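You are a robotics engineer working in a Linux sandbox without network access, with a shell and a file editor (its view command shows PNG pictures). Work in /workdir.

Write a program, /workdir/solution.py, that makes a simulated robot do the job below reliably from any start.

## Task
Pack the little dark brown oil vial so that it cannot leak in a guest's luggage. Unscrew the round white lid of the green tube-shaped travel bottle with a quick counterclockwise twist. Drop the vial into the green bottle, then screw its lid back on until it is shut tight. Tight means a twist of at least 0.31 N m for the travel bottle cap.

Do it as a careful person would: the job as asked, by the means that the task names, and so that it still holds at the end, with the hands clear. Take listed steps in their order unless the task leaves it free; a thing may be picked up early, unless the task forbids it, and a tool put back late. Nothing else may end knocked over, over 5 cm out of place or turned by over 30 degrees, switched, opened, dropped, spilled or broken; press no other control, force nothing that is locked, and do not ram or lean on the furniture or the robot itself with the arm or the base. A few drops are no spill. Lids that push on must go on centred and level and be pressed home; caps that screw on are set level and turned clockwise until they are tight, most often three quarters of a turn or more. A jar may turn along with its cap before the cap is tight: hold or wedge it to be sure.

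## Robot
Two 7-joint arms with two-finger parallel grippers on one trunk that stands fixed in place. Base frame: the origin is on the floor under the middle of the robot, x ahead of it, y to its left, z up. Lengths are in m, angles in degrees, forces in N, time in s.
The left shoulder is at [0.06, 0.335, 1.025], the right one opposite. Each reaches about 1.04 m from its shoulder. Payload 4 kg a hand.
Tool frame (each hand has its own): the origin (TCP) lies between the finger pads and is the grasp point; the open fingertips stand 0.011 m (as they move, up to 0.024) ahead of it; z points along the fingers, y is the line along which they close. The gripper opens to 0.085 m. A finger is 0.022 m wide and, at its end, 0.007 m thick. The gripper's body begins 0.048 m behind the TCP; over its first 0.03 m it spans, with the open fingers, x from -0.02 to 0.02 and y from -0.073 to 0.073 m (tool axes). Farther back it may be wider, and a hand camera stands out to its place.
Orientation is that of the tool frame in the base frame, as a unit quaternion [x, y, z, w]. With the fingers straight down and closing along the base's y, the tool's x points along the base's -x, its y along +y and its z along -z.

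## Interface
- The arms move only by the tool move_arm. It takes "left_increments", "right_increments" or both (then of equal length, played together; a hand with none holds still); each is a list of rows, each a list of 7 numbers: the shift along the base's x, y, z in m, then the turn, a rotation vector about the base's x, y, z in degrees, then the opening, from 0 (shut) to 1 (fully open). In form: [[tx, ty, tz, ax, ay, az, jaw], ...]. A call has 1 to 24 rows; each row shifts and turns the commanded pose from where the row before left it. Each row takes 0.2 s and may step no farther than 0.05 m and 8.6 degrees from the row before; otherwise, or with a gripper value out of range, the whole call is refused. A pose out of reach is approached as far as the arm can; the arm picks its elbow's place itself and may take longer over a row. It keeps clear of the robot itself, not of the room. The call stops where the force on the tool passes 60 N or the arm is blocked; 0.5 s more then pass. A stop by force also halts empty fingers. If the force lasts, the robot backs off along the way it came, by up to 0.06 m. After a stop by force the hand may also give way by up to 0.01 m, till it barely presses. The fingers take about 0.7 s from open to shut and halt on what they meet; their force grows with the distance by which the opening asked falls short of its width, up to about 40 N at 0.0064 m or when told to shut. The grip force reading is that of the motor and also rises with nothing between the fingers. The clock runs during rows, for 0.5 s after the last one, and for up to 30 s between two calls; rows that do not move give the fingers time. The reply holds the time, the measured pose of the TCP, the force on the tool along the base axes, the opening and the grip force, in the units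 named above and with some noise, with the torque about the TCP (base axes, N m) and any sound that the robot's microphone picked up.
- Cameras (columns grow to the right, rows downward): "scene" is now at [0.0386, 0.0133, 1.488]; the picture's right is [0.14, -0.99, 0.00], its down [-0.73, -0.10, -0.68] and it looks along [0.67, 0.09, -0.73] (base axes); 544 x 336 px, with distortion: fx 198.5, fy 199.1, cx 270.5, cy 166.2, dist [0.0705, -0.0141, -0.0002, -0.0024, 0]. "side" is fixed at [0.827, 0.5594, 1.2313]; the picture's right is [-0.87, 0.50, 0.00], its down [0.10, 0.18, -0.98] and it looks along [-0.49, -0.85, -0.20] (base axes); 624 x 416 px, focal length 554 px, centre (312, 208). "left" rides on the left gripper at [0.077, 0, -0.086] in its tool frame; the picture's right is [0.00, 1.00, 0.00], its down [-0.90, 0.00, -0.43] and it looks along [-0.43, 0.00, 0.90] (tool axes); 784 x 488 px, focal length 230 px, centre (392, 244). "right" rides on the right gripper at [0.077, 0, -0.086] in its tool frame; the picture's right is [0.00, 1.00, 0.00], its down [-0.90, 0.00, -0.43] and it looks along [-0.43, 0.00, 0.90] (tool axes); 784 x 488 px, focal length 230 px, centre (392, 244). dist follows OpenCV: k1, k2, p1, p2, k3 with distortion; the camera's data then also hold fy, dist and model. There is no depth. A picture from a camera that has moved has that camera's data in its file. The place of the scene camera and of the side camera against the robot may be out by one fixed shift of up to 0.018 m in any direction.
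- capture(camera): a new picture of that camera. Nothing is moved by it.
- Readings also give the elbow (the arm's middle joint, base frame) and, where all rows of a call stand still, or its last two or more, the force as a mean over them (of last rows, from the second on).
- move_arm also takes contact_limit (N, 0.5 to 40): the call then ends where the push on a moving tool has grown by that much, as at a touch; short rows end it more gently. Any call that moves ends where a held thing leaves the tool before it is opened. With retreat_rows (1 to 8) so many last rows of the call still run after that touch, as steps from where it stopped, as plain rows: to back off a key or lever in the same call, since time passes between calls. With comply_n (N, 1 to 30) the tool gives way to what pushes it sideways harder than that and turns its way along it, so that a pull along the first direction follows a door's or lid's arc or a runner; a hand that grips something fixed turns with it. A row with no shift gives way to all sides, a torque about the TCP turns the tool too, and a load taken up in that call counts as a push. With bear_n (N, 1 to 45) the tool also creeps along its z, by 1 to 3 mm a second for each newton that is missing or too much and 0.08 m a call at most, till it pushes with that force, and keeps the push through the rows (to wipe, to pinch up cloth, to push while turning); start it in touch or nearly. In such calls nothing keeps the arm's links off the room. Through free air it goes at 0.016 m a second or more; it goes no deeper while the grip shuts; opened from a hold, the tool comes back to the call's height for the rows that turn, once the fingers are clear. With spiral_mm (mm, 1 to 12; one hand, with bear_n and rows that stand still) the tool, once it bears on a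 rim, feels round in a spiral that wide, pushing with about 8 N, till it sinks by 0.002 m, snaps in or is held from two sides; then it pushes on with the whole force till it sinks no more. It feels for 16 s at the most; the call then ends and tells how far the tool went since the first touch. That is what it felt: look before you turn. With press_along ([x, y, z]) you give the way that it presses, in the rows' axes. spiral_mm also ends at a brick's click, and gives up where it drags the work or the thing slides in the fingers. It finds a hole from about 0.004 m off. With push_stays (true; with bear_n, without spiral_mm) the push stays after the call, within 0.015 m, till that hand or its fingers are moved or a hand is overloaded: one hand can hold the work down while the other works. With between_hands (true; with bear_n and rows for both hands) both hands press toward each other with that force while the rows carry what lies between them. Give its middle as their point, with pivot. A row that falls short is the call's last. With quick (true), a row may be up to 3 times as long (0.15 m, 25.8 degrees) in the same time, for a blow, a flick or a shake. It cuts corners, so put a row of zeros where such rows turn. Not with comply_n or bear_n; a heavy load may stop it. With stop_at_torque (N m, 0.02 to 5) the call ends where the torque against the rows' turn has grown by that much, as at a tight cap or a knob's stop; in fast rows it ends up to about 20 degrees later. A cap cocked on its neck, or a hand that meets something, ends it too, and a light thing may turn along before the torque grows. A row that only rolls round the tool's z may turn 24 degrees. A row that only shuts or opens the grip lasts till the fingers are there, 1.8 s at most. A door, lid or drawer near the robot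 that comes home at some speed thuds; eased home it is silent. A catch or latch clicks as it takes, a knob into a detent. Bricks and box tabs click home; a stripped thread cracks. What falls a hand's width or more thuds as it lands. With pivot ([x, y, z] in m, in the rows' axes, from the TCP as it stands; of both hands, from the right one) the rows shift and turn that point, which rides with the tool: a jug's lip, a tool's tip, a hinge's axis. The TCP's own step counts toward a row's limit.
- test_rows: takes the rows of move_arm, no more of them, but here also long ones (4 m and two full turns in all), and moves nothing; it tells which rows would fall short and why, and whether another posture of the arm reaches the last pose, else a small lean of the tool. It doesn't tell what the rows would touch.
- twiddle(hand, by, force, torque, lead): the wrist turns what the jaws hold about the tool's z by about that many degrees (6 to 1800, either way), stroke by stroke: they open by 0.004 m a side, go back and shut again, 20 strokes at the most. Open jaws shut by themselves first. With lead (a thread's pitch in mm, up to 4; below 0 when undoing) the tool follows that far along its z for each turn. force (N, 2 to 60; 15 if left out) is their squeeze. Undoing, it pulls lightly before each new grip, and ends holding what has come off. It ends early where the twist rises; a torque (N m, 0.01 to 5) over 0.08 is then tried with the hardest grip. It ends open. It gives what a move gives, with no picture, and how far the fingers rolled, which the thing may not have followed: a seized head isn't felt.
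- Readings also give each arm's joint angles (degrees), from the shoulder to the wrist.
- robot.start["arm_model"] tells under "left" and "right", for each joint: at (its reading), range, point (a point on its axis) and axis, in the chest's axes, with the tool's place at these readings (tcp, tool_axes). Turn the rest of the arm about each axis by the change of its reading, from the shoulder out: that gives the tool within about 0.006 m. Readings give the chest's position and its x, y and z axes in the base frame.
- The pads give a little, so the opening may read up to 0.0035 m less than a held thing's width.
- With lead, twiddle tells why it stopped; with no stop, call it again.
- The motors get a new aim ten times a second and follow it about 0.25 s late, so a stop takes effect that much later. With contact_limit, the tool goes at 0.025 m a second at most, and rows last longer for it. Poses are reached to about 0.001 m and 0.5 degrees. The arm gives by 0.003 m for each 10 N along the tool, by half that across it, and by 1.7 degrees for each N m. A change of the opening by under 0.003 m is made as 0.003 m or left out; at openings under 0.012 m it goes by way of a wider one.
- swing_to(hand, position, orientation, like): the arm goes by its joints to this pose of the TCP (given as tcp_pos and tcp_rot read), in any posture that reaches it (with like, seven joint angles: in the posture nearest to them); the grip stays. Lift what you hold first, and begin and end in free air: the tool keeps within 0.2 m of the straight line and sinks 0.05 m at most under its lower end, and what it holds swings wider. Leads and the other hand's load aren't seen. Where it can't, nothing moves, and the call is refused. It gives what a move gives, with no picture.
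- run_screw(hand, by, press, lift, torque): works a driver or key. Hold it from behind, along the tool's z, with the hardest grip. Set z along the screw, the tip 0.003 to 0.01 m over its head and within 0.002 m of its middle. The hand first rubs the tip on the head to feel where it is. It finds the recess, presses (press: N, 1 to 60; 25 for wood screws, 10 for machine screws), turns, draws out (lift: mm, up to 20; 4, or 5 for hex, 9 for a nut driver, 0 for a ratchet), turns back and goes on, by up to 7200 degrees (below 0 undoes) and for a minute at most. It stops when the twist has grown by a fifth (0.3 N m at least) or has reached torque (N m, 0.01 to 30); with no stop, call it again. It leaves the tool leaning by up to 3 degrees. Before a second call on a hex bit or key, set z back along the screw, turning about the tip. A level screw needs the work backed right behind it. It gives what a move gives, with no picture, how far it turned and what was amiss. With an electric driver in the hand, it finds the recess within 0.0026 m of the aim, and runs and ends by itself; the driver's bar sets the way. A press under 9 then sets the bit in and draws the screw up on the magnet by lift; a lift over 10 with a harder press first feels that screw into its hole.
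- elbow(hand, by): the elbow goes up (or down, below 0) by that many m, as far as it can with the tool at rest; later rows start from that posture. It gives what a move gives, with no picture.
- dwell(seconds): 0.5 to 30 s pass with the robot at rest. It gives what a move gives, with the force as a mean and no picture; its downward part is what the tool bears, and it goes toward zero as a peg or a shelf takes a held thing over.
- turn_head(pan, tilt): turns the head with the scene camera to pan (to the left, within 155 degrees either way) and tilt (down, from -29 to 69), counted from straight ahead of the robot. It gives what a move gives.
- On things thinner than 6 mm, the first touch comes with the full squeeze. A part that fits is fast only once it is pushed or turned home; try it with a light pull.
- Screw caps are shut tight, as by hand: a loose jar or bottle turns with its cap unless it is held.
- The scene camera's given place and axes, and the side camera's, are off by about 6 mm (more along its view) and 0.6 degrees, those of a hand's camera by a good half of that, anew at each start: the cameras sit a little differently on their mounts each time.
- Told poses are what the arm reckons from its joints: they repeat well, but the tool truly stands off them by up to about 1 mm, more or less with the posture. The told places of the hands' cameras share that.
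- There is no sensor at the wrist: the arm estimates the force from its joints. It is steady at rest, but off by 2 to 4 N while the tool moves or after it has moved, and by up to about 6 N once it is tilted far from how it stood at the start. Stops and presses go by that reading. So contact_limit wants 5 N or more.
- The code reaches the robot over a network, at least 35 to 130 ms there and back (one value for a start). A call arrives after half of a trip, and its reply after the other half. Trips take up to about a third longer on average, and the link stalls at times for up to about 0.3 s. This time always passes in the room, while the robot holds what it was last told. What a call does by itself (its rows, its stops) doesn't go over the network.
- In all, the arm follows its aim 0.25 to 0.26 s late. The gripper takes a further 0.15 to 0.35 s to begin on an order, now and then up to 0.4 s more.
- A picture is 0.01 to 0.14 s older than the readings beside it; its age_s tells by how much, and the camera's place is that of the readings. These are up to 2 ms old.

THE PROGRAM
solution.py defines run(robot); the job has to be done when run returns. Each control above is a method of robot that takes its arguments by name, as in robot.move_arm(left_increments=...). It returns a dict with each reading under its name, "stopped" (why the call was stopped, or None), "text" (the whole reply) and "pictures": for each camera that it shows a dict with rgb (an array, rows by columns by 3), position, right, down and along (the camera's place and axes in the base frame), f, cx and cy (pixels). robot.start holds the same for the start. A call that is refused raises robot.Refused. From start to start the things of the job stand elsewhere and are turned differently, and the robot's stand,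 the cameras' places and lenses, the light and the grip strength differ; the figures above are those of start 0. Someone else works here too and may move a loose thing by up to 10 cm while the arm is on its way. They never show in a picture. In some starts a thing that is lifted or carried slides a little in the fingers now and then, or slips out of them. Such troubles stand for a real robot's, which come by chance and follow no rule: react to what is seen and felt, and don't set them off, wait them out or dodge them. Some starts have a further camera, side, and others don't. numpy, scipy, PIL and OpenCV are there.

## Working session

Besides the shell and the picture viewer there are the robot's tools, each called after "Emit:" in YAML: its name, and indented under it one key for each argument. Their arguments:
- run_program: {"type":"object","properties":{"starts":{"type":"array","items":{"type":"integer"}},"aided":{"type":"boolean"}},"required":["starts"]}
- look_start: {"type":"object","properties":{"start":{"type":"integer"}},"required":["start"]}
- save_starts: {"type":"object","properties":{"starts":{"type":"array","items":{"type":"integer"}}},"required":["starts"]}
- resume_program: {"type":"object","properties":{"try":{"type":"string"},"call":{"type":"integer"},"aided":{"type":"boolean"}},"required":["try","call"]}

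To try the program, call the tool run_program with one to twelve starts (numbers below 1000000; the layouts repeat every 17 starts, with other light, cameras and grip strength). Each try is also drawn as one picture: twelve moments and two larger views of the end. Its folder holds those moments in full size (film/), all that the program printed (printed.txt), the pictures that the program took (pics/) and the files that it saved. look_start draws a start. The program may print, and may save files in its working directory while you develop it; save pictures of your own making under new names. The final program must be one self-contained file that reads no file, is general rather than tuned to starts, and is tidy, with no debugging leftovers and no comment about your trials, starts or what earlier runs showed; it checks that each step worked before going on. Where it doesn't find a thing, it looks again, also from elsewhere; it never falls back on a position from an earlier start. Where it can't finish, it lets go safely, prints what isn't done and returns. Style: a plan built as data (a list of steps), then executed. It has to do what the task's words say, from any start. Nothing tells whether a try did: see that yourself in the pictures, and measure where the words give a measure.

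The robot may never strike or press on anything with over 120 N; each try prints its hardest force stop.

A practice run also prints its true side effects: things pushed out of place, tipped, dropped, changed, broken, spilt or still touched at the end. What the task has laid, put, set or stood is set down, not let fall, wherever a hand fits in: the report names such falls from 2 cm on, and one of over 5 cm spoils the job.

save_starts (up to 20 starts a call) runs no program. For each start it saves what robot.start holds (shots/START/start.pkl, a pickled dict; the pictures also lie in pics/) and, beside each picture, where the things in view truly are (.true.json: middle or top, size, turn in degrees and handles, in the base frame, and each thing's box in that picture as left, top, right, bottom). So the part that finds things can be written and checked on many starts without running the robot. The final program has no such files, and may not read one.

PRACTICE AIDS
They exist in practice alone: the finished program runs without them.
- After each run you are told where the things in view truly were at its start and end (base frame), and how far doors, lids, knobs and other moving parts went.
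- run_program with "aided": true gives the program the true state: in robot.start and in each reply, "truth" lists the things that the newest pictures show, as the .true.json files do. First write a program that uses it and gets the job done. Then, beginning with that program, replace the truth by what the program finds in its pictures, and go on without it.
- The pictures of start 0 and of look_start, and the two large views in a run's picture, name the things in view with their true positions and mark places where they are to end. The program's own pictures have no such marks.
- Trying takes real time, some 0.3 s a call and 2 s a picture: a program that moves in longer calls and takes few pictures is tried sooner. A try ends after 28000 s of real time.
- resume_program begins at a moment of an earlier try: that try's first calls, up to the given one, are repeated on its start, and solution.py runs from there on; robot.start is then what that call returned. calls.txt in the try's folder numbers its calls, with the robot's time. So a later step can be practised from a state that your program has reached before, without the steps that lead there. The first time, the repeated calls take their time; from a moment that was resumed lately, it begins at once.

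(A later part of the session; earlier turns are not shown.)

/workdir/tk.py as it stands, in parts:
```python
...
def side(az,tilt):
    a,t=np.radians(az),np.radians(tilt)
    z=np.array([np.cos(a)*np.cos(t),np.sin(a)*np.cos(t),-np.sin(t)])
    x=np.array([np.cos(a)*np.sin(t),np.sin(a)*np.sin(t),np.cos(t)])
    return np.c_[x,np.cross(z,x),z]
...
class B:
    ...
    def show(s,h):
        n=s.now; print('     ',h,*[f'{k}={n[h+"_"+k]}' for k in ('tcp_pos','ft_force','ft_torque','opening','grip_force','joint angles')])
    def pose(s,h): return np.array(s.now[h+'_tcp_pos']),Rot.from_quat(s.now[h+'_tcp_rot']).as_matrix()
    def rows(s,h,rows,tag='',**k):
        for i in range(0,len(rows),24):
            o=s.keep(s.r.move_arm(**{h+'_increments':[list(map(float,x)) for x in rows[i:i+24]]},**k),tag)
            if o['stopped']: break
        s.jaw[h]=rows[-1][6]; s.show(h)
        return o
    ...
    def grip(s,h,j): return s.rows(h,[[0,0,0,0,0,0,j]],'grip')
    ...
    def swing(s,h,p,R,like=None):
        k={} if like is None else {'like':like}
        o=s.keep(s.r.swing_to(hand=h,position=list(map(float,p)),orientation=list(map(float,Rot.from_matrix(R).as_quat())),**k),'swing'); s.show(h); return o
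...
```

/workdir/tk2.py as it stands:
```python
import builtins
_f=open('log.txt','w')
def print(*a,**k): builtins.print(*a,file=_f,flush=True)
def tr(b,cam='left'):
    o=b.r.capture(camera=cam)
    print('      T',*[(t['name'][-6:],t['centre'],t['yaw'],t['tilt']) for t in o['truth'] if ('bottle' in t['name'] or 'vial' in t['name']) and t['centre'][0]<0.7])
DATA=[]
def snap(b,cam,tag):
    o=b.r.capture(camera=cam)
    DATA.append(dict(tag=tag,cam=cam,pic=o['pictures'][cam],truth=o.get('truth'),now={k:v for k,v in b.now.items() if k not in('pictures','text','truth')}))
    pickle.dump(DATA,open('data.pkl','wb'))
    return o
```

View /workdir/v/m.png

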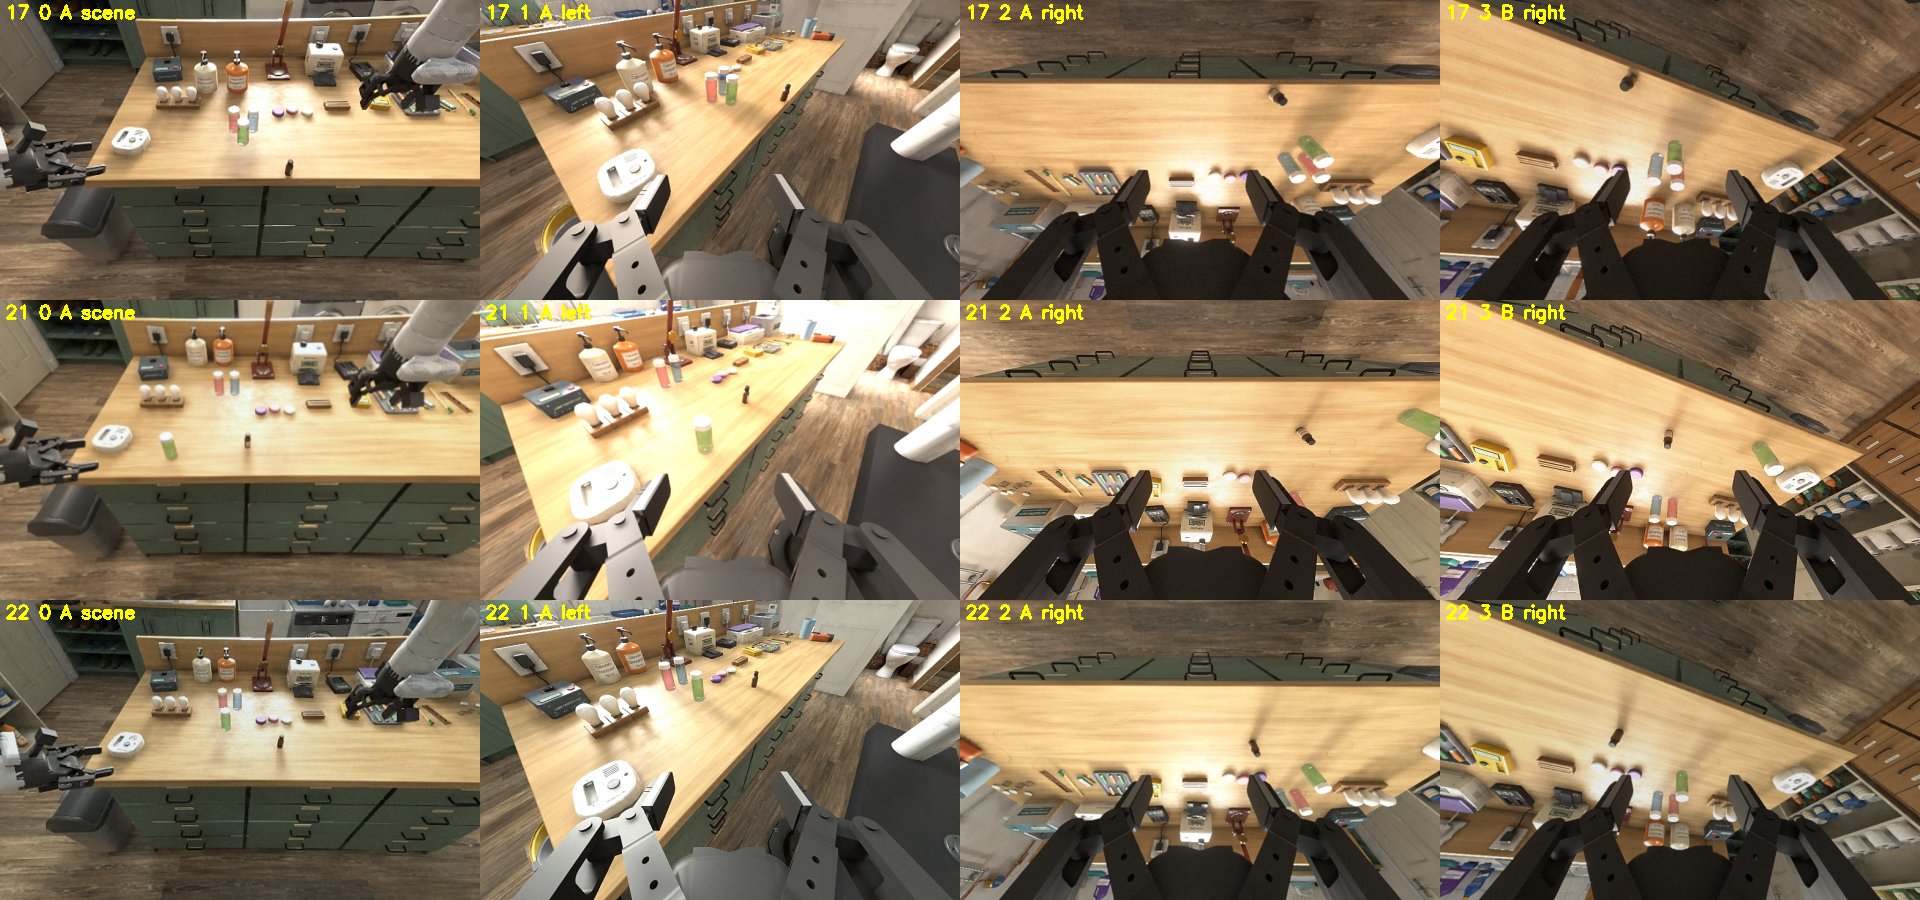

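```bash
cd /workdir; cat > e2.py <<'E'
SH={'left':np.array([0.06,0.335]),'right':np.array([0.06,-0.335])}
def u(a): return np.array([np.cos(np.radians(a)),np.sin(np.radians(a))])
def azof(v): return float(np.degrees(np.arctan2(v[1],v[0])))
class A(B):
    def mv(s,h,p=None,az=None,tilt=None,jaw=None,step=0.025,turn=8,tag='',**k):
        p0,R0=s.pose(h); a0,t0=s.at[h]
        p=p0 if p is None else np.array(p,float); az=a0 if az is None else az; tilt=t0 if tilt is None else tilt
        n=max(1,int(np.ceil(max(np.linalg.norm(p-p0)/step,(np.hypot(az-a0,tilt-t0)+1)/turn))))
        j=s.jaw[h] if jaw is None else jaw; rows=[]
        E=Rot.from_matrix(R0@side(a0,t0).T).as_rotvec(); Rp=R0
        for i in range(1,n+1):
            f=i/n; R=Rot.from_rotvec(E*(1-f)).as_matrix()@side(a0+(az-a0)*f,t0+(tilt-t0)*f)
            rows.append([*(p-p0)/n,*Rot.from_matrix(R@Rp.T).as_rotvec(degrees=True),j]); Rp=R
        s.at[h]=(az,tilt); o=s.rows(h,rows,tag,**k); s.sync(h); return o
    def sync(s,h):
        y=s.pose(h)[1][:,1]; a=azof([-y[1],y[0]]); a0,t=s.at[h]; s.at[h]=(a0+(a-a0+180)%360-180,t)
    def keep(s,o,tag=''):
        B.keep(s,o,tag)
        ex=[l for l in o['text'].split('\n') if ':' not in l[:24] and 'allow a turn' not in l]
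        if ex or 'sound' in o['text']: print('   |',ex,[l for l in o['text'].split('\n') if 'sound' in l])
        return o
def run(robot):
    b=A(robot); W={}; home={}
    def see(cam,tag):
        o=snap(b,cam,tag)
        for t in o['truth']:
            n=t['name']
            if 'vial' in n: W['vial']=t
            elif n.startswith('travel') and (t['yaw']!=90 or ('bottle' in W and np.linalg.norm(np.array(t['centre'][:2])-W['bottle']['centre'][:2])<0.01)): W['cap' if 'cap' in n else 'bottle']=t
            elif n.startswith('travel'): home[tuple(t['centre'][:2])]=1
        print('   T',tag,*[(k,t['centre'],t['yaw'],t['tilt']) for k,t in W.items()])
    P=lambda k: np.array(W[k]['centre'])
    b.keep(robot.turn_head(pan=0,tilt=46))
    b.swing('left',[0.42,0.36,1.06],side(-50,25),[-45,15,10,126,115,-80,-38])
    b.swing('right',[0.5,-0.33,1.15],side(160,105),[0,10,0,80,0,75,160])
    b.at={'left':(-50,25),'right':(160,105)}
    for c in ('scene','left','right'): see(c,'A')
    b.mv('right',[0.5,-0.08,1.13],180,105); see('right','B')
    b.mv('right',[0.48,-0.25,1.13],165,90)
    T=12; Z=0.902
    for tries in range(4):
        c=P('bottle')[:2]; v=P('vial')[:2]; obs=[(np.array(k),0.021) for k in home]+[(v,0.012)]
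        def clr(p,az):
            d=u(az); n=u(az+90); pts=[p+d*a+n*l for a,w in ((0.02,0.04),(0,0.045),(-0.03,0.06),(-0.07,0.07),(-0.12,0.05),(-0.2,0.05)) for l in (-w,0,w)]
            return min(np.linalg.norm(q-o)-r for q in pts for o,r in obs)
        best=None
        for az in range(-75,-14,5):
            if np.linalg.norm(c-u(az)*0.42-SH['left'])<0.27: continue
            for site in [c]+[np.array([x,y]) for x in (0.56,0.58,0.6,0.62) for y in np.arange(-0.2,0.1,0.02)]:
                if site is not c and site[0]<min(0.6,max(0.56,min(c[0],v[0])+0.02)): continue
                if np.linalg.norm(site-SH['right'])>0.62 or np.linalg.norm(site-u(az)*0.31-SH['left'])<0.29: continue
                m=min(clr(c+(site-c)*f,az) for f in np.linspace(0,1,8))
                sc=min(m,0.03)*10+min(np.linalg.norm(site-v),0.1)*3-np.linalg.norm(site-c)-abs(az+50)*0.001
                if best is None or sc>best[0]: best=(sc,az,site,m)
        _,az,site,m=best; print('plan',best)
        d=side(az,T)[:,2]; g=np.r_[c-u(az)*0.005,Z]
        b.mv('left',g-0.11*d+[0,0,0.1],az,T,jaw=1); b.mv('left',g-0.11*d); see('left','stand'); see('right','stand')
        if np.linalg.norm(P('bottle')[:2]-c)>0.01: b.mv('left',g-0.11*d+[0,0,0.1]); continue
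        b.mv('left',g-0.05*d,jaw=0.8); see('left','near')
        if np.linalg.norm(P('bottle')[:2]-c)>0.01: b.mv('left',g-0.11*d); b.mv('left',g-0.11*d+[0,0,0.1]); continue
        b.mv('left',g,step=0.015); see('left','at'); b.grip('left',0); see('left','held'); break
    origin=c.copy()
    def carry(to):
        if np.linalg.norm(to-P('bottle')[:2])<0.005: return
        p=b.pose('left')[0]; b.mv('left',p+[0,0,0.012],step=0.004)
        o=b.mv('left',np.r_[to-u(az)*0.005,Z+0.012],step=0.012); see('left','carried')
        b.mv('left',np.r_[to-u(az)*0.005,Z-0.003],step=0.003,contact_limit=7)
        b.grip('left',0.7); b.mv('left',np.r_[to-u(az)*0.005,Z]); see('left','setdown')
    carry(site)
    b.mv('left',np.r_[P('bottle')[:2]-u(az)*0.005,Z]); b.grip('left',0); see('left','held')
    c=P('bottle')[:2]; a_s=azof(c-SH['right'])
    b.mv('right',np.r_[c,1.04],a_s,90,jaw=1); see('right','overcap')
    b.mv('right',np.r_[c,1.0],a_s-150); see('right','overcap')
    b.mv('right',np.r_[c,0.970],jaw=0.62,step=0.008); b.mv('right',np.r_[c,0.970]); see('right','atcap'); b.grip('right',0); see('right','capheld')
    b.rows('right',[[0,0,0.004*20/360,0,0,20,0]]*15,'twist',quick=True); b.at['right']=(a_s+150,90); b.sync('right'); b.show('left'); see('right','twisted'); see('left','twisted')
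    b.mv('right',b.pose('right')[0]+[0,0,0.02],step=0.003,contact_limit=10); see('right','caplift'); see('left','caplift')
    b.mv('right',np.r_[c,1.0]); v=P('vial')[:2]
    spots=[np.array([x,y]) for x in (0.56,0.58,0.6,0.62) for y in np.arange(-0.4,0,0.02) if x>=min(0.6,max(0.56,min(c[0],v[0])+0.02))]
    spot=min(spots,key=lambda q:np.linalg.norm(q-c)+10*max(0,0.11-np.linalg.norm(q-v))+10*max(0,0.11-(c[1]-q[1])))
    a_c=azof(spot-SH['right'])+150
    b.mv('right',np.r_[spot,1.0],a_c,step=0.015); see('right','capcarry')
    b.mv('right',np.r_[spot,0.896],step=0.015); b.mv('right',np.r_[spot,0.878],step=0.003,contact_limit=7); see('right','capdown')
    b.grip('right',0.7); b.mv('right',np.r_[spot,0.96],jaw=1); see('right','capleft'); see('left','open')
    b.mv('right',np.r_[spot,1.03])
    for tries in range(4):
        v=P('vial')[:2]; r=np.linalg.norm(v-SH['right']); lean=0 if r<0.62 else 25; a_v=azof(v-SH['right']); d=side(a_v,90-lean)[:,2]
        g=np.r_[v,0.922-0.011+0.011*np.sin(np.radians(lean))]-d*0.023+[0,0,0]
        g=np.r_[v,0.916]-d*(0.018 if lean==0 else 0.014)
        b.mv('right',g+[0,0,0.03]-d*0.05,a_v,90-lean); see('right','overvial')
        if np.linalg.norm(P('vial')[:2]-v)>0.005: continue
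        b.mv('right',g-d*0.025,jaw=0.5); see('right','nearvial')
        if np.linalg.norm(P('vial')[:2]-v)>0.005: b.mv('right',g+[0,0,0.03]-d*0.05); continue
        b.mv('right',g,step=0.008); b.grip('right',0); see('right','vialheld'); break
    off=P('vial')-b.pose('right')[0]
    b.mv('right',g+[0,0,0.02],step=0.008); see('right','viallift')
    b.mv('right',g+[0,0,0.112],step=0.015); c=P('bottle')[:2]
    b.mv('right',np.r_[c,0.957+0.012+0.031]-off,step=0.015); see('right','vialover'); see('left','vialover')
    if b.now['right_opening']<0.008: print('LOST'); b.keep(robot.dwell(seconds=2)); see('right','lost'); see('scene','lost'); return
    off=P('vial')-b.pose('right')[0]
    b.mv('right',np.r_[c,0.957+0.005+0.031]-off)
    b.mv('right',np.r_[c,0.957-0.021]-off,step=0.005,contact_limit=7); see('left','vialin')
    b.grip('right',0.5); b.mv('right',b.pose('right')[0]+[0,0,0.05]); see('left','dropped'); see('right','dropped')
    for tries in range(3):
        b.mv('right',np.r_[spot,1.02],tilt=90,jaw=1); b.mv('right',np.r_[spot,0.97],a_c); see('right','overlid')
        q=P('cap')[:2]
        if np.linalg.norm(q-spot)<0.01: break
        spot=q
    b.mv('right',np.r_[q,0.91],jaw=0.7); see('right','nearlid')
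    b.mv('right',np.r_[q,0.885],step=0.006); b.grip('right',0); see('right','lidheld')
    b.mv('right',np.r_[q,1.0],step=0.015); c=P('bottle')[:2]
    b.mv('right',np.r_[c,0.992],a_s+150,step=0.015); see('right','lidover'); see('left','lidover')
    if b.now['right_opening']<0.02: print('LOST'); b.keep(robot.dwell(seconds=2)); see('right','lost'); see('scene','lost'); return
    off=P('cap')-b.pose('right')[0]
    b.mv('right',np.r_[P('bottle')[:2],0.966]-off,step=0.005)
    b.rows('right',[[0]*7]*3,'spiral',bear_n=8,spiral_mm=4); see('left','seated'); see('right','seated')
    o=b.rows('right',[[0,0,0,0,0,-8,0]]*24,'screw',bear_n=6,stop_at_torque=0.35); see('left','screw')
    if not o['stopped']: o=b.rows('right',[[0,0,0,0,0,-5,0]]*24,'screw',bear_n=6,stop_at_torque=0.35); see('left','screw')
    b.keep(robot.dwell(seconds=0.6)); b.show('right')
    b.at['right']=(a_s-120,90); b.sync('right')
    b.grip('right',0.62); b.mv('right',b.pose('right')[0]+[0,0,0.06]); b.mv('right',[0.48,-0.25,1.13],0)
    carry(origin); b.grip('left',0.8); b.mv('left',b.pose('left')[0]-0.09*side(az,T)[:,2]); see('left','end')
E
sed -i 's/^    DATA.append(dict(tag/    DATA.append(dict(n=b.n,tag/; s/^    pickle.dump(DATA.*//' tk2.py
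cat > tail.py <<'E'
_run=run
def run(robot):
    try: _run(robot)
    finally: pickle.dump(DATA,open('data.pkl','wb'))
E
cat tk.py tk2.py e2.py tail.py > solution.py
```

```text
(no output)
```

Emit:
run_program:
  starts: [23,24]
  aided: true

```text
start 23: the program ran to its end; ended at 125 s after 95 calls; force stops 0; side effects: none; picture: runs/010_start23/film.png
truly, at the start (base frame, m): travel bottle middle [0.563, 0.022, 0.908], turned -136.0 degrees; lavender oil vial middle [0.576, -0.039, 0.891], turned 174.0 degrees; travel bottle cap middle [0.563, 0.022, 0.953], turned -136.0 degrees; travel bottle cap middle [0.722, 0.03, 0.953], turned 90.0 degrees; alarm test key middle [0.645, 0.386, 0.896], slid to -0.0 (shut 0.0, open 0.003); travel bottle middle [0.722, 0.03, 0.908], turned 90.0 degrees; travel bottle cap middle [0.722, -0.04, 0.953], turned 90.0 degrees; smoke alarm middle [0.66, 0.4, 0.877], turned -100.0 degrees; travel bottle middle [0.722, -0.04, 0.908], turned 90.0 degrees
truly, at the end (base frame, m): travel bottle middle [0.566, 0.021, 0.908], turned -136.0 degrees; lavender oil vial middle [0.564, 0.025, 0.895], turned 167.0 degrees; travel bottle cap middle [0.566, 0.021, 0.953], turned -97.0 degrees; travel bottle middle [0.722, 0.03, 0.908], turned 90.0 degrees; travel bottle cap middle [0.722, 0.03, 0.953], turned 90.0 degrees; travel bottle middle [0.722, -0.04, 0.908], turned 90.0 degrees; travel bottle cap middle [0.722, -0.04, 0.953], turned 90.0 degrees; alarm test key middle [0.645, 0.386, 0.896], slid to -0.0 (shut 0.0, open 0.003); spare cells drawer middle [0.697, 0.202, 0.684], slid to 0.0 (shut 0.0, open 0.304); smoke alarm middle [0.66, 0.4, 0.877], turned -100.0 degrees; light bulb middle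 [0.89, 0.21, 0.907], turned 90.0 degrees; plain soap round middle [0.83, -0.15, 0.869], turned 90.0 degrees; light bulb middle [0.89, 0.27, 0.907], turned 90.0 degrees; bulb rack middle [0.89, 0.27, 0.872], turned -90.0 degrees; light bulb middle [0.89, 0.33, 0.907], turned 90.0 degrees; plain soap round middle [0.83, -0.27, 0.869], turned 90.0 degrees
truly, parts that move: alarm test key slides from 0 (shut) to 3 (open) mm: -0 at the start, -0 to -0 on the way, -0 at the end; spare cells drawer slides from 0 (shut) to 304 (open) mm: 0 at the start, 0 to 0 on the way, 0 at the end; spare soaps drawer slides from 0 (shut) to 304 (open) mm: 0 at the start, 0 to 0 on the way, 0 at the end; shampoo refill pump slides from 0 (shut) to 16 (open) mm: -0 at the start, -0 to -0 on the way, -0 at the end

start 24: the program ran to its end; ended at 145 s after 109 calls; force stops 0; side effects: none; picture: runs/010_start24/film.png
truly, at the start (base frame, m): travel bottle middle [0.673, 0.142, 0.908], turned 12.0 degrees; lavender oil vial middle [0.714, -0.12, 0.891], turned 173.0 degrees; travel bottle cap middle [0.673, 0.142, 0.953], turned 12.0 degrees
truly, at the end (base frame, m): travel bottle middle [0.674, 0.141, 0.908], turned 11.0 degrees; lavender oil vial middle [0.673, 0.139, 0.895], turned 180.0 degrees; travel bottle cap middle [0.674, 0.141, 0.953], turned 58.0 degrees; alarm test key middle [0.695, 0.436, 0.896], slid to -0.0 (shut 0.0, open 0.003); smoke alarm middle [0.71, 0.45, 0.877], turned -100.0 degrees; spare cells drawer middle [0.747, 0.252, 0.684], slid to 0.0 (shut 0.0, open 0.304); travel bottle middle [0.93, 0.139, 0.908], turned 90.0 degrees; travel bottle cap middle [0.93, 0.139, 0.953], turned 90.0 degrees; light bulb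 middle [0.94, 0.26, 0.907], turned 90.0 degrees; light bulb middle [0.94, 0.32, 0.907], turned 90.0 degrees; bulb rack middle [0.94, 0.32, 0.872], turned -90.0 degrees; travel bottle middle [0.93, 0.069, 0.908], turned 90.0 degrees; travel bottle cap middle [0.93, 0.069, 0.953], turned 90.0 degrees; light bulb middle [0.94, 0.38, 0.907], turned 90.0 degrees; plain soap round middle [0.88, -0.1, 0.869], turned 90.0 degrees; tap parts drawer middle [0.747, 0.252, 0.512], slid to 0.0 (shut 0.0, open 0.304)
truly, parts that move: alarm test key slides from 0 (shut) to 3 (open) mm: -0 at the start, -0 to -0 on the way, -0 at the end; spare cells drawer slides from 0 (shut) to 304 (open) mm: 0 at the start, 0 to 0 on the way, 0 at the end; tap parts drawer slides from 0 (shut) to 304 (open) mm: 0 at the start, 0 to 0 on the way, 0 at the end; spare soaps drawer slides from 0 (shut) to 304 (open) mm: 0 at the start, 0 to 0 on the way, 0 at the end; door keys drawer slides from 0 (shut) to 304 (open) mm: 0 at the start, 0 to 0 on the way, 0 at the end
```

```bash
cd /workdir; cat > lg.sh <<'E'
sed "s/grip_force=\([0-9.]*\) joint angles=\[\([^,]*\),[^,]*,\([^,]*\),[^,]*,[^,]*,\([^,]*\),/g=\1 j=\2\3\4/; s/tcp_pos=//; s/ft_force=/F/; s/ft_torque=\[[^,]*,[^,]*, \([^]]*\)\]/Tz=\1/; s/opening=/w=/; s/stop None \[\]//; s/  */ /g; s/, /,/g; s/'//g" $1 | tr -d '\n' | sed 's/\[\([0-9]*\)\] \([a-z]* \?[-0-9]* \?t \)/\n\1 \2/g; s/ T \([a-zA-Z]*\) /\n   T \1 /g'
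E
bash lg.sh runs/010_start24/log.txt | awk '/twist/{f=1} f' | grep -v "^   T" | cut -c1-330 | grep -E "twist|stop|spiral|screw|\||grip"; bash lg.sh runs/010_start24/log.txt | grep -E "^   T (capheld|twisted|caplift|capdown|vialheld|vialover|vialin|dropped|lidheld|lidover|seated|screw)"
```

```text
23 twist t 60.0  right [0.5993,-0.0415,0.9738] F[-2.6,0.3,2.4] Tz=-0.15 w=0.0405 g=48.6 j=8.2 -60.0 91.7 128.4] left [0.5961,-0.0366,0.9021] F[0.3,3.2,0.5] Tz=-0.49 w=0.0416 g=48.7 j=10.2 -15.2 -67.3 8.2]
28 t 69.2 stop stopped in row 6 (right hand): the force on the tool changed by as much as was asked; the commanded pose now lies on the rows line,as far along as the tool got [] | ["stopped in row 6 (right hand): the force on the tool changed by as much as was asked; the commanded pose now lies on the rows line,as far along as t
29 grip t 70.4  right [0.6004,-0.1595,0.8845] F[0.9,-1.1,0.5] Tz=-0.02 w=0.0599 g=0.0 j=-8.9 -58.5 75.7 119.9]
35 grip t 82.6  right [0.7089,-0.1227,0.9288] F[-0.1,0.7,0.6] Tz=-0.1 w=0.0181 g=48.6 j=3.4 -25.9 41.6 -17.5]
40 t 92.5 stop stopped in row 12 (right hand): the force on the tool changed by as much as was asked; the commanded pose now lies on the rows line,as far along as the tool got [] | ["stopped in row 12 (right hand): the force on the tool changed by as much as was asked; the commanded pose now lies on the rows line,as far along as
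41 grip t 93.9  right [0.5928,-0.0428,0.9836] F[-0.3,-0.8,3.4] Tz=-0.06 w=0.0424 g=0.0 j=15.0 -25.1 44.0 -33.0]
47 grip t 105.9  right [0.6,-0.1593,0.8849] F[0.2,0.2,3.3] Tz=0.04 w=0.0405 g=48.8 j=-8.5 -57.3 75.2 120.2]
51 spiral t 117.6 stop stopped in row 3 (right hand): it sank and bears again,or is held from two sides; the commanded pose is now the measured one [] | [the right tool went since the first touch: [0.001,-0.0012,-0.0079],stopped in row 3 (right hand): it sank and bears again,or is held from two sides; the commanded pose is now t
52 screw t 123.3  right [0.5989,-0.0423,0.9718] F[0.8,1.8,5.0] Tz=-0.1 w=0.0405 g=48.0 j=21.8 -15.9 83.2 -47.5]
53 screw t 126.6 stop stopped in row 14 (right hand): the torque grew by the amount asked; the commanded pose is now the measured one [] | [stopped in row 14 (right hand): the torque grew by the amount asked; the commanded pose is now the measured one] 
55 grip t 129.2  right [0.5988,-0.0428,0.9714] F[1.9,0.6,1.5] Tz=-0.19 w=0.0532 g=0.1 j=27.3 -1.9 82.7 -103.2]
61 grip t 141.9  left [0.6702,0.1449,0.9022] F[0.9,4.3,-1.3] Tz=-0.58 w=0.0599 g=0.1 j=-13.2 -9.4 -64.8 -8.4]
63 grip t 143.7  left [0.6692,0.1459,0.8992] F[1.3,3.3,0.8] Tz=-0.59 w=0.068 g=0.1 j=-13.3 -9.3 -64.3 -9.2]
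   T capheld (bottle,[0.599,-0.041,0.909],11.0,0) (vial,[0.714,-0.12,0.891],173.0,0) (cap,[0.599,-0.041,0.953],11.0,0)
   T twisted (bottle,[0.599,-0.041,0.909],11.0,0) (vial,[0.714,-0.12,0.891],173.0,0) (cap,[0.599,-0.041,0.956],-49.0,0)
   T twisted (bottle,[0.599,-0.041,0.909],11.0,0) (vial,[0.714,-0.12,0.891],173.0,0) (cap,[0.599,-0.041,0.956],-49.0,0)
   T caplift (bottle,[0.599,-0.041,0.909],11.0,0) (vial,[0.714,-0.12,0.891],173.0,0) (cap,[0.599,-0.041,0.976],-49.0,0)
   T caplift (bottle,[0.599,-0.041,0.909],11.0,0) (vial,[0.714,-0.12,0.891],173.0,0) (cap,[0.599,-0.041,0.976],-49.0,0)
   T capdown (bottle,[0.599,-0.041,0.909],11.0,0) (vial,[0.714,-0.12,0.891],173.0,0) (cap,[0.6,-0.16,0.867],-60.0,0)
   T vialheld (bottle,[0.599,-0.041,0.909],11.0,0) (vial,[0.715,-0.12,0.891],173.0,1) (cap,[0.6,-0.16,0.867],-60.0,0)
   T vialover (bottle,[0.599,-0.041,0.909],11.0,0) (vial,[0.599,-0.042,1.001],173.0,1) (cap,[0.6,-0.16,0.867],-60.0,0)
   T vialover (bottle,[0.599,-0.041,0.909],11.0,0) (vial,[0.599,-0.042,1.0],173.0,1) (cap,[0.6,-0.16,0.867],-60.0,0)
   T vialin (bottle,[0.599,-0.041,0.909],11.0,0) (vial,[0.599,-0.041,0.946],173.0,1) (cap,[0.6,-0.16,0.867],-60.0,0)
   T dropped (bottle,[0.599,-0.041,0.909],11.0,0) (vial,[0.599,-0.042,0.895],-180.0,0) (cap,[0.6,-0.16,0.867],-60.0,0)
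   T dropped (bottle,[0.599,-0.041,0.909],11.0,0) (vial,[0.599,-0.042,0.895],-180.0,0) (cap,[0.6,-0.16,0.867],-60.0,0)
   T lidheld (bottle,[0.599,-0.041,0.909],11.0,0) (vial,[0.599,-0.042,0.895],-180.0,0) (cap,[0.601,-0.159,0.867],-60.0,0)
   T lidover (bottle,[0.599,-0.041,0.909],11.0,0) (vial,[0.599,-0.042,0.895],-180.0,0) (cap,[0.6,-0.04,0.973],-49.0,0)
   T lidover (bottle,[0.599,-0.041,0.909],11.0,0) (vial,[0.599,-0.042,0.895],-180.0,0) (cap,[0.6,-0.04,0.973],-49.0,0)
   T seated (bottle,[0.599,-0.042,0.909],11.0,0) (vial,[0.598,-0.044,0.895],180.0,0) (cap,[0.599,-0.043,0.956],-49.0,0)
   T seated (bottle,[0.599,-0.042,0.909],11.0,0) (vial,[0.598,-0.044,0.895],180.0,0) (cap,[0.599,-0.043,0.956],-49.0,0)
   T screw (bottle,[0.598,-0.042,0.909],11.0,0) (vial,[0.598,-0.044,0.895],180.0,0) (cap,[0.599,-0.042,0.954],119.0,0)
   T screw (bottle,[0.599,-0.043,0.909],11.0,0) (vial,[0.598,-0.044,0.895],180.0,0) (cap,[0.599,-0.043,0.953],57.0,0)
```

Emit:
run_program:
  starts: [25,26,27,28,29,30,31,32,33]
  aided: true

```text
start 25: the program ran to its end; ended at 117 s after 90 calls; force stops 0; side effects: travel bottle/cap tipped; travel bottle is still touched; picture: runs/011_start25/film.png
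truly, at the start (base frame, m): travel bottle middle [0.677, -0.063, 0.908], turned -35.0 degrees; lavender oil vial middle [0.608, -0.249, 0.891], turned -23.0 degrees; travel bottle cap middle [0.677, -0.063, 0.953], turned -35.0 degrees; alarm test key middle [0.645, 0.336, 0.896], slid to -0.0 (shut 0.0, open 0.003)
truly, at the end (base frame, m): travel bottle middle [0.622, -0.081, 0.909], turned -33.0 degrees; lavender oil vial middle [0.622, -0.08, 0.895], turned -22.0 degrees; travel bottle cap middle [0.625, -0.183, 0.867], turned 19.0 degrees; travel bottle middle [0.771, -0.09, 0.908], turned 90.0 degrees; travel bottle cap middle [0.771, -0.09, 0.953], turned 90.0 degrees; travel bottle middle [0.771, -0.02, 0.908], turned 90.0 degrees; travel bottle cap middle [0.771, -0.02, 0.953], turned 90.0 degrees; plain soap round middle [0.83, -0.2, 0.869], turned 90.0 degrees; plain soap round middle [0.845, -0.26, 0.869], turned 90.0 degrees; plain soap round middle [0.83, -0.32, 0.869], turned 90.0 degrees; spare cells drawer middle [0.697, 0.152, 0.684], slid to 0.0 (shut 0.0, open 0.304); light bulb middle [0.89, 0.16, 0.907], turned 90.0 degrees; card stand middle [0.869, -0.45, 0.871], turned 90.0 degrees; light bulb middle [0.89, 0.22, 0.907], turned 90.0 degrees; bulb rack middle [0.89, 0.22, 0.872], turned -90.0 degrees; alarm test key middle [0.645, 0.336, 0.896], slid to -0.0 (shut 0.0, open 0.003)
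truly, parts that move: alarm test key slides from 0 (shut) to 3 (open) mm: -0 at the start, -0 to -0 on the way, -0 at the end; spare cells drawer slides from 0 (shut) to 304 (open) mm: 0 at the start, 0 to 0 on the way, 0 at the end; shampoo refill pump slides from 0 (shut) to 16 (open) mm: -0 at the start, -0 to -0 on the way, -0 at the end; spare soaps drawer slides from 0 (shut) to 304 (open) mm: 0 at the start, 0 to 0 on the way, 0 at the end; door keys drawer slides from 0 (shut) to 304 (open) mm: 0 at the start, 0 to 0 on the way, 0 at the end

start 26: the program ran to its end; ended at 156 s after 109 calls; force stops 0; side effects: none; picture: runs/011_start26/film.png
truly, at the start (base frame, m): travel bottle middle [0.531, 0.127, 0.908], turned 60.0 degrees; lavender oil vial middle [0.505, -0.13, 0.891], turned -51.0 degrees; travel bottle cap middle [0.531, 0.127, 0.953], turned 60.0 degrees; alarm test key middle [0.595, 0.387, 0.896], slid to -0.0 (shut 0.0, open 0.003)
truly, at the end (base frame, m): travel bottle middle [0.532, 0.126, 0.908], turned 68.0 degrees; lavender oil vial middle [0.532, 0.126, 0.895], turned -49.0 degrees; travel bottle cap middle [0.532, 0.126, 0.953], turned 105.0 degrees; alarm test key middle [0.595, 0.387, 0.896], slid to -0.0 (shut 0.0, open 0.003); smoke alarm middle [0.61, 0.4, 0.877], turned -100.0 degrees; spare cells drawer middle [0.647, 0.202, 0.684], slid to 0.0 (shut 0.0, open 0.304); light bulb middle [0.84, 0.21, 0.907], turned 90.0 degrees; light bulb middle [0.84, 0.27, 0.907], turned 90.0 degrees; bulb rack middle [0.84, 0.27, 0.872], turned -90.0 degrees; light bulb middle [0.84, 0.33, 0.907], turned 90.0 degrees; plain soap round middle [0.78, -0.27, 0.869], turned 90.0 degrees; plain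 soap round middle [0.78, -0.15, 0.869], turned 90.0 degrees; plain soap round middle [0.795, -0.21, 0.869], turned 90.0 degrees; travel bottle middle [0.871, 0.03, 0.908], turned 90.0 degrees; travel bottle cap middle [0.871, 0.03, 0.953], turned 90.0 degrees; tap parts drawer middle [0.647, 0.202, 0.512], slid to 0.0 (shut 0.0, open 0.304)
truly, parts that move: alarm test key slides from 0 (shut) to 3 (open) mm: -0 at the start, -0 to -0 on the way, -0 at the end; spare cells drawer slides from 0 (shut) to 304 (open) mm: 0 at the start, 0 to 0 on the way, 0 at the end; tap parts drawer slides from 0 (shut) to 304 (open) mm: 0 at the start, 0 to 0 on the way, 0 at the end; spare soaps drawer slides from 0 (shut) to 304 (open) mm: 0 at the start, 0 to 0 on the way, 0 at the end

start 27: the program ran to its end; ended at 147 s after 109 calls; force stops 0; side effects: none; picture: runs/011_start27/film.png
truly, at the start (base frame, m): travel bottle middle [0.538, 0.119, 0.908], turned 35.0 degrees; lavender oil vial middle [0.538, -0.086, 0.891], turned 167.0 degrees; travel bottle cap middle [0.538, 0.119, 0.953], turned 35.0 degrees; alarm test key middle [0.645, 0.386, 0.896], slid to -0.0 (shut 0.0, open 0.003); smoke alarm middle [0.66, 0.4, 0.877], turned -100.0 degrees; travel bottle cap middle [0.76, 0.03, 0.953], turned 90.0 degrees
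truly, at the end (base frame, m): travel bottle middle [0.538, 0.121, 0.908], turned 41.0 degrees; lavender oil vial middle [0.538, 0.121, 0.895], turned 152.0 degrees; travel bottle cap middle [0.538, 0.121, 0.953], turned 78.0 degrees; alarm test key middle [0.645, 0.386, 0.896], slid to -0.0 (shut 0.0, open 0.003); smoke alarm middle [0.66, 0.4, 0.877], turned -100.0 degrees; spare cells drawer middle [0.697, 0.202, 0.684], slid to 0.0 (shut 0.0, open 0.304); travel bottle middle [0.76, 0.03, 0.908], turned 90.0 degrees; travel bottle cap middle [0.76, 0.03, 0.953], turned 90.0 degrees; travel bottle middle [0.76, -0.04, 0.908], turned 90.0 degrees; travel bottle cap middle [0.76, -0.04, 0.953], turned 90.0 degrees; light bulb middle [0.89, 0.21, 0.907], turned 90.0 degrees; light bulb middle [0.89, 0.27, 0.907], turned 90.0 degrees; bulb rack middle [0.89, 0.27, 0.872], turned -90.0 degrees; light bulb middle [0.89, 0.33, 0.907], turned 90.0 degrees; plain soap round middle [0.83, -0.27, 0.869], turned 90.0 degrees; plain soap round middle [0.83, -0.15, 0.869], turned 90.0 degrees
truly, parts that move: alarm test key slides from 0 (shut) to 3 (open) mm: -0 at the start, -0 to -0 on the way, -0 at the end; spare cells drawer slides from 0 (shut) to 304 (open) mm: 0 at the start, 0 to 0 on the way, 0 at the end; tap parts drawer slides from 0 (shut) to 304 (open) mm: 0 at the start, 0 to 0 on the way, 0 at the end; spare soaps drawer slides from 0 (shut) to 304 (open) mm: 0 at the start, 0 to 0 on the way, 0 at the end

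start 28: the program ran to its end; ended at 94 s after 71 calls; force stops 0; side effects: travel bottle is still touched; picture: runs/011_start28/film.png
truly, at the start (base frame, m): travel bottle middle [0.56, 0.052, 0.908], turned -157.0 degrees; lavender oil vial middle [0.585, -0.065, 0.891], turned -124.0 degrees; travel bottle cap middle [0.56, 0.052, 0.953], turned -157.0 degrees; travel bottle cap middle [0.752, 0.01, 0.953], turned 90.0 degrees; travel bottle middle [0.752, 0.01, 0.908], turned 90.0 degrees; travel bottle cap middle [0.752, 0.08, 0.953], turned 90.0 degrees
truly, at the end (base frame, m): travel bottle middle [0.62, -0.099, 0.909], turned -152.0 degrees; lavender oil vial middle [0.59, -0.118, 0.872], turned -158.0 degrees; travel bottle cap middle [0.62, -0.24, 0.867], turned 134.0 degrees; travel bottle middle [0.752, 0.01, 0.908], turned 90.0 degrees; travel bottle cap middle [0.752, 0.01, 0.953], turned 90.0 degrees; plain soap round middle [0.83, -0.1, 0.869], turned 90.0 degrees; travel bottle middle [0.752, 0.08, 0.908], turned 90.0 degrees; travel bottle cap middle [0.752, 0.08, 0.953], turned 90.0 degrees; plain soap round middle [0.845, -0.16, 0.869], turned 90.0 degrees; plain soap round middle [0.83, -0.22, 0.869], turned 90.0 degrees; spare soaps drawer middle [0.697, -0.33, 0.684], slid to 0.0 (shut 0.0, open 0.304); card stand middle [0.869, -0.35, 0.871], turned 90.0 degrees; spare cells drawer middle [0.697, 0.252, 0.684], slid to 0.0 (shut 0.0, open 0.304); shampoo refill pump middle [1.024, 0.07, 1.023], slid to -0.0 (shut 0.0, open 0.016); light bulb middle [0.89, 0.26, 0.907], turned 90.0 degrees
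truly, parts that move: alarm test key slides from 0 (shut) to 3 (open) mm: -0 at the start, -0 to -0 on the way, -0 at the end; spare cells drawer slides from 0 (shut) to 304 (open) mm: 0 at the start, 0 to 0 on the way, 0 at the end; spare soaps drawer slides from 0 (shut) to 304 (open) mm: 0 at the start, 0 to 0 on the way, 0 at the end; shampoo refill pump slides from 0 (shut) to 16 (open) mm: -0 at the start, -0 to -0 on the way, -0 at the end; cell test key slides from 0 (shut) to 3 (open) mm: -0 at the start, -0 to -0 on the way, -0 at the end; door keys drawer slides from 0 (shut) to 304 (open) mm: 0 at the start, 0 to 0 on the way, 0 at the end

start 29: the program ran to its end; ended at 162 s after 109 calls; force stops 0; side effects: none; picture: runs/011_start29/film.png
truly, at the start (base frame, m): travel bottle middle [0.674, -0.008, 0.908], turned 134.0 degrees; lavender oil vial middle [0.535, -0.282, 0.891], turned -44.0 degrees; travel bottle cap middle [0.674, -0.008, 0.953], turned 134.0 degrees
truly, at the end (base frame, m): travel bottle middle [0.673, -0.008, 0.908], turned 133.0 degrees; lavender oil vial middle [0.674, -0.009, 0.895], turned -31.0 degrees; travel bottle cap middle [0.673, -0.008, 0.953], turned 169.0 degrees; travel bottle middle [0.801, -0.02, 0.908], turned 90.0 degrees; travel bottle cap middle [0.801, -0.02, 0.953], turned 90.0 degrees; travel bottle middle [0.801, -0.09, 0.908], turned 90.0 degrees; travel bottle cap middle [0.801, -0.09, 0.953], turned 90.0 degrees; spare cells drawer middle [0.697, 0.152, 0.684], slid to 0.0 (shut 0.0, open 0.304); alarm test key middle [0.645, 0.337, 0.896], slid to -0.0 (shut 0.0, open 0.003); smoke alarm middle [0.66, 0.35, 0.877], turned -100.0 degrees; light bulb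 middle [0.89, 0.16, 0.907], turned 90.0 degrees; light bulb middle [0.89, 0.22, 0.907], turned 90.0 degrees; bulb rack middle [0.89, 0.22, 0.872], turned -90.0 degrees; plain soap round middle [0.83, -0.2, 0.869], turned 90.0 degrees; light bulb middle [0.89, 0.28, 0.907], turned 90.0 degrees; plain soap round middle [0.845, -0.26, 0.869], turned 90.0 degrees
truly, parts that move: alarm test key slides from 0 (shut) to 3 (open) mm: -0 at the start, -0 to -0 on the way, -0 at the end; spare cells drawer slides from 0 (shut) to 304 (open) mm: 0 at the start, 0 to 0 on the way, 0 at the end; spare soaps drawer slides from 0 (shut) to 304 (open) mm: 0 at the start, 0 to 0 on the way, 0 at the end

start 30: the program ran to its end; ended at 126 s after 95 calls; force stops 0; side effects: none; picture: runs/011_start30/film.png
truly, at the start (base frame, m): travel bottle middle [0.519, 0.002, 0.908], turned -26.0 degrees; lavender oil vial middle [0.508, -0.117, 0.891], turned -162.0 degrees; travel bottle cap middle [0.519, 0.002, 0.953], turned -26.0 degrees; travel bottle cap middle [0.703, 0.03, 0.953], turned 90.0 degrees; travel bottle cap middle [0.703, -0.04, 0.953], turned 90.0 degrees; travel bottle middle [0.703, 0.03, 0.908], turned 90.0 degrees
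truly, at the end (base frame, m): travel bottle middle [0.519, 0.001, 0.908], turned -26.0 degrees; lavender oil vial middle [0.519, 0.003, 0.895], turned -175.0 degrees; travel bottle cap middle [0.519, 0.001, 0.953], turned 12.0 degrees; travel bottle middle [0.703, 0.03, 0.908], turned 90.0 degrees; travel bottle cap middle [0.703, 0.03, 0.953], turned 90.0 degrees; travel bottle middle [0.703, -0.04, 0.908], turned 90.0 degrees; travel bottle cap middle [0.703, -0.04, 0.953], turned 90.0 degrees; spare cells drawer middle [0.647, 0.202, 0.684], slid to 0.0 (shut 0.0, open 0.304); alarm test key middle [0.595, 0.386, 0.896], slid to -0.0 (shut 0.0, open 0.003); smoke alarm middle [0.61, 0.4, 0.877], turned -100.0 degrees; light bulb middle [0.84, 0.21, 0.907], turned 90.0 degrees; plain soap round middle [0.78, -0.15, 0.869], turned 90.0 degrees; plain soap round middle [0.78, -0.27, 0.869], turned 90.0 degrees; light bulb middle [0.84, 0.27, 0.907], turned 90.0 degrees; bulb rack middle [0.84, 0.27, 0.872], turned -90.0 degrees; plain soap round middle [0.795, -0.21, 0.869], turned 90.0 degrees
truly, parts that move: alarm test key slides from 0 (shut) to 3 (open) mm: -0 at the start, -0 to -0 on the way, -0 at the end; spare cells drawer slides from 0 (shut) to 304 (open) mm: 0 at the start, 0 to 0 on the way, 0 at the end; shampoo refill pump slides from 0 (shut) to 16 (open) mm: -0 at the start, -0 to -0 on the way, -0 at the end; spare soaps drawer slides from 0 (shut) to 304 (open) mm: 0 at the start, 0 to 0 on the way, 0 at the end

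start 31: the program ran to its end; ended at 144 s after 112 calls; force stops 0; side effects: none; picture: runs/011_start31/film.png
truly, at the start (base frame, m): travel bottle middle [0.704, 0.01, 0.908], turned -100.0 degrees; lavender oil vial middle [0.71, -0.245, 0.891], turned -77.0 degrees; travel bottle cap middle [0.704, 0.01, 0.953], turned -100.0 degrees
truly, at the end (base frame, m): travel bottle middle [0.704, 0.01, 0.908], turned -101.0 degrees; lavender oil vial middle [0.705, 0.009, 0.895], turned -62.0 degrees; travel bottle cap middle [0.704, 0.01, 0.953], turned 46.0 degrees; spare cells drawer middle [0.697, 0.152, 0.684], slid to 0.0 (shut 0.0, open 0.304); alarm test key middle [0.645, 0.336, 0.896], slid to -0.0 (shut 0.0, open 0.003); light bulb middle [0.89, 0.16, 0.907], turned 90.0 degrees; smoke alarm middle [0.66, 0.35, 0.877], turned -100.0 degrees; light bulb middle [0.89, 0.22, 0.907], turned 90.0 degrees; bulb rack middle [0.89, 0.22, 0.872], turned -90.0 degrees; light bulb middle [0.89, 0.28, 0.907], turned 90.0 degrees; plain soap round middle [0.83, -0.2, 0.869], turned 90.0 degrees; travel bottle middle [0.981, -0.02, 0.908], turned 90.0 degrees; travel bottle cap middle [0.981, -0.02, 0.953], turned 90.0 degrees; travel bottle middle [0.981, -0.09, 0.908], turned 90.0 degrees; travel bottle cap middle [0.981, -0.09, 0.953], turned 90.0 degrees; plain soap round middle [0.845, -0.26, 0.869], turned 90.0 degrees
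truly, parts that move: alarm test key slides from 0 (shut) to 3 (open) mm: -0 at the start, -0 to -0 on the way, -0 at the end; spare cells drawer slides from 0 (shut) to 304 (open) mm: 0 at the start, 0 to 0 on the way, 0 at the end; spare soaps drawer slides from 0 (shut) to 304 (open) mm: 0 at the start, 0 to 0 on the way, 0 at the end

start 32: the program ran to its end; ended at 146 s after 109 calls; force stops 0; side effects: none; picture: runs/011_start32/film.png
truly, at the start (base frame, m): travel bottle middle [0.628, -0.017, 0.908], turned 48.0 degrees; lavender oil vial middle [0.66, -0.213, 0.891], turned -64.0 degrees; travel bottle cap middle [0.628, -0.017, 0.953], turned 48.0 degrees
truly, at the end (base frame, m): travel bottle middle [0.628, -0.019, 0.908], turned 51.0 degrees; lavender oil vial middle [0.629, -0.02, 0.895], turned -62.0 degrees; travel bottle cap middle [0.628, -0.019, 0.953], turned 92.0 degrees; spare cells drawer middle [0.647, 0.202, 0.684], slid to 0.0 (shut 0.0, open 0.304); travel bottle middle [0.862, 0.03, 0.908], turned 90.0 degrees; travel bottle cap middle [0.862, 0.03, 0.953], turned 90.0 degrees; plain soap round middle [0.78, -0.15, 0.869], turned 90.0 degrees; travel bottle middle [0.862, -0.04, 0.908], turned 90.0 degrees; travel bottle cap middle [0.862, -0.04, 0.953], turned 90.0 degrees; light bulb middle [0.84, 0.21, 0.907], turned 90.0 degrees; alarm test key middle [0.595, 0.386, 0.896], slid to -0.0 (shut 0.0, open 0.003); light bulb middle [0.84, 0.27, 0.907], turned 90.0 degrees; bulb rack middle [0.84, 0.27, 0.872], turned -90.0 degrees; smoke alarm middle [0.61, 0.4, 0.877], turned -100.0 degrees; plain soap round middle [0.795, -0.21, 0.869], turned 90.0 degrees; light bulb middle [0.84,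 0.33, 0.907], turned 90.0 degrees
truly, parts that move: alarm test key slides from 0 (shut) to 3 (open) mm: -0 at the start, -0 to -0 on the way, -0 at the end; spare cells drawer slides from 0 (shut) to 304 (open) mm: 0 at the start, 0 to 0 on the way, 0 at the end; spare soaps drawer slides from 0 (shut) to 304 (open) mm: 0 at the start, 0 to 0 on the way, 0 at the end; door keys drawer slides from 0 (shut) to 304 (open) mm: 0 at the start, 0 to 0 on the way, 0 at the end

start 33: the program ran to its end; ended at 147 s after 109 calls; force stops 0; side effects: none; picture: runs/011_start33/film.png
truly, at the start (base frame, m): travel bottle middle [0.636, 0.01, 0.908], turned -34.0 degrees; lavender oil vial middle [0.534, -0.151, 0.891], turned 47.0 degrees; travel bottle cap middle [0.636, 0.01, 0.953], turned -34.0 degrees
truly, at the end (base frame, m): travel bottle middle [0.637, 0.01, 0.908], turned -33.0 degrees; lavender oil vial middle [0.637, 0.01, 0.895], turned 44.0 degrees; travel bottle cap middle [0.637, 0.01, 0.953], turned 0.0 degrees; travel bottle middle [0.77, 0.03, 0.908], turned 90.0 degrees; travel bottle cap middle [0.77, 0.03, 0.953], turned 90.0 degrees; travel bottle middle [0.77, -0.04, 0.908], turned 90.0 degrees; travel bottle cap middle [0.77, -0.04, 0.953], turned 90.0 degrees; spare cells drawer middle [0.697, 0.202, 0.684], slid to 0.0 (shut 0.0, open 0.304); alarm test key middle [0.645, 0.386, 0.896], slid to -0.0 (shut 0.0, open 0.003); smoke alarm middle [0.66, 0.4, 0.877], turned -100.0 degrees; light bulb middle [0.89, 0.21, 0.907], turned 90.0 degrees; plain soap round middle [0.83, -0.15, 0.869], turned 90.0 degrees; light bulb middle [0.89, 0.27, 0.907], turned 90.0 degrees; bulb rack middle [0.89, 0.27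, 0.872], turned -90.0 degrees; plain soap round middle [0.845, -0.21, 0.869], turned 90.0 degrees; light bulb middle [0.89, 0.33, 0.907], turned 90.0 degrees
truly, parts that move: alarm test key slides from 0 (shut) to 3 (open) mm: -0 at the start, -0 to -0 on the way, -0 at the end; spare cells drawer slides from 0 (shut) to 304 (open) mm: 0 at the start, 0 to 0 on the way, 0 at the end; spare soaps drawer slides from 0 (shut) to 304 (open) mm: 0 at the start, 0 to 0 on the way, 0 at the end
```

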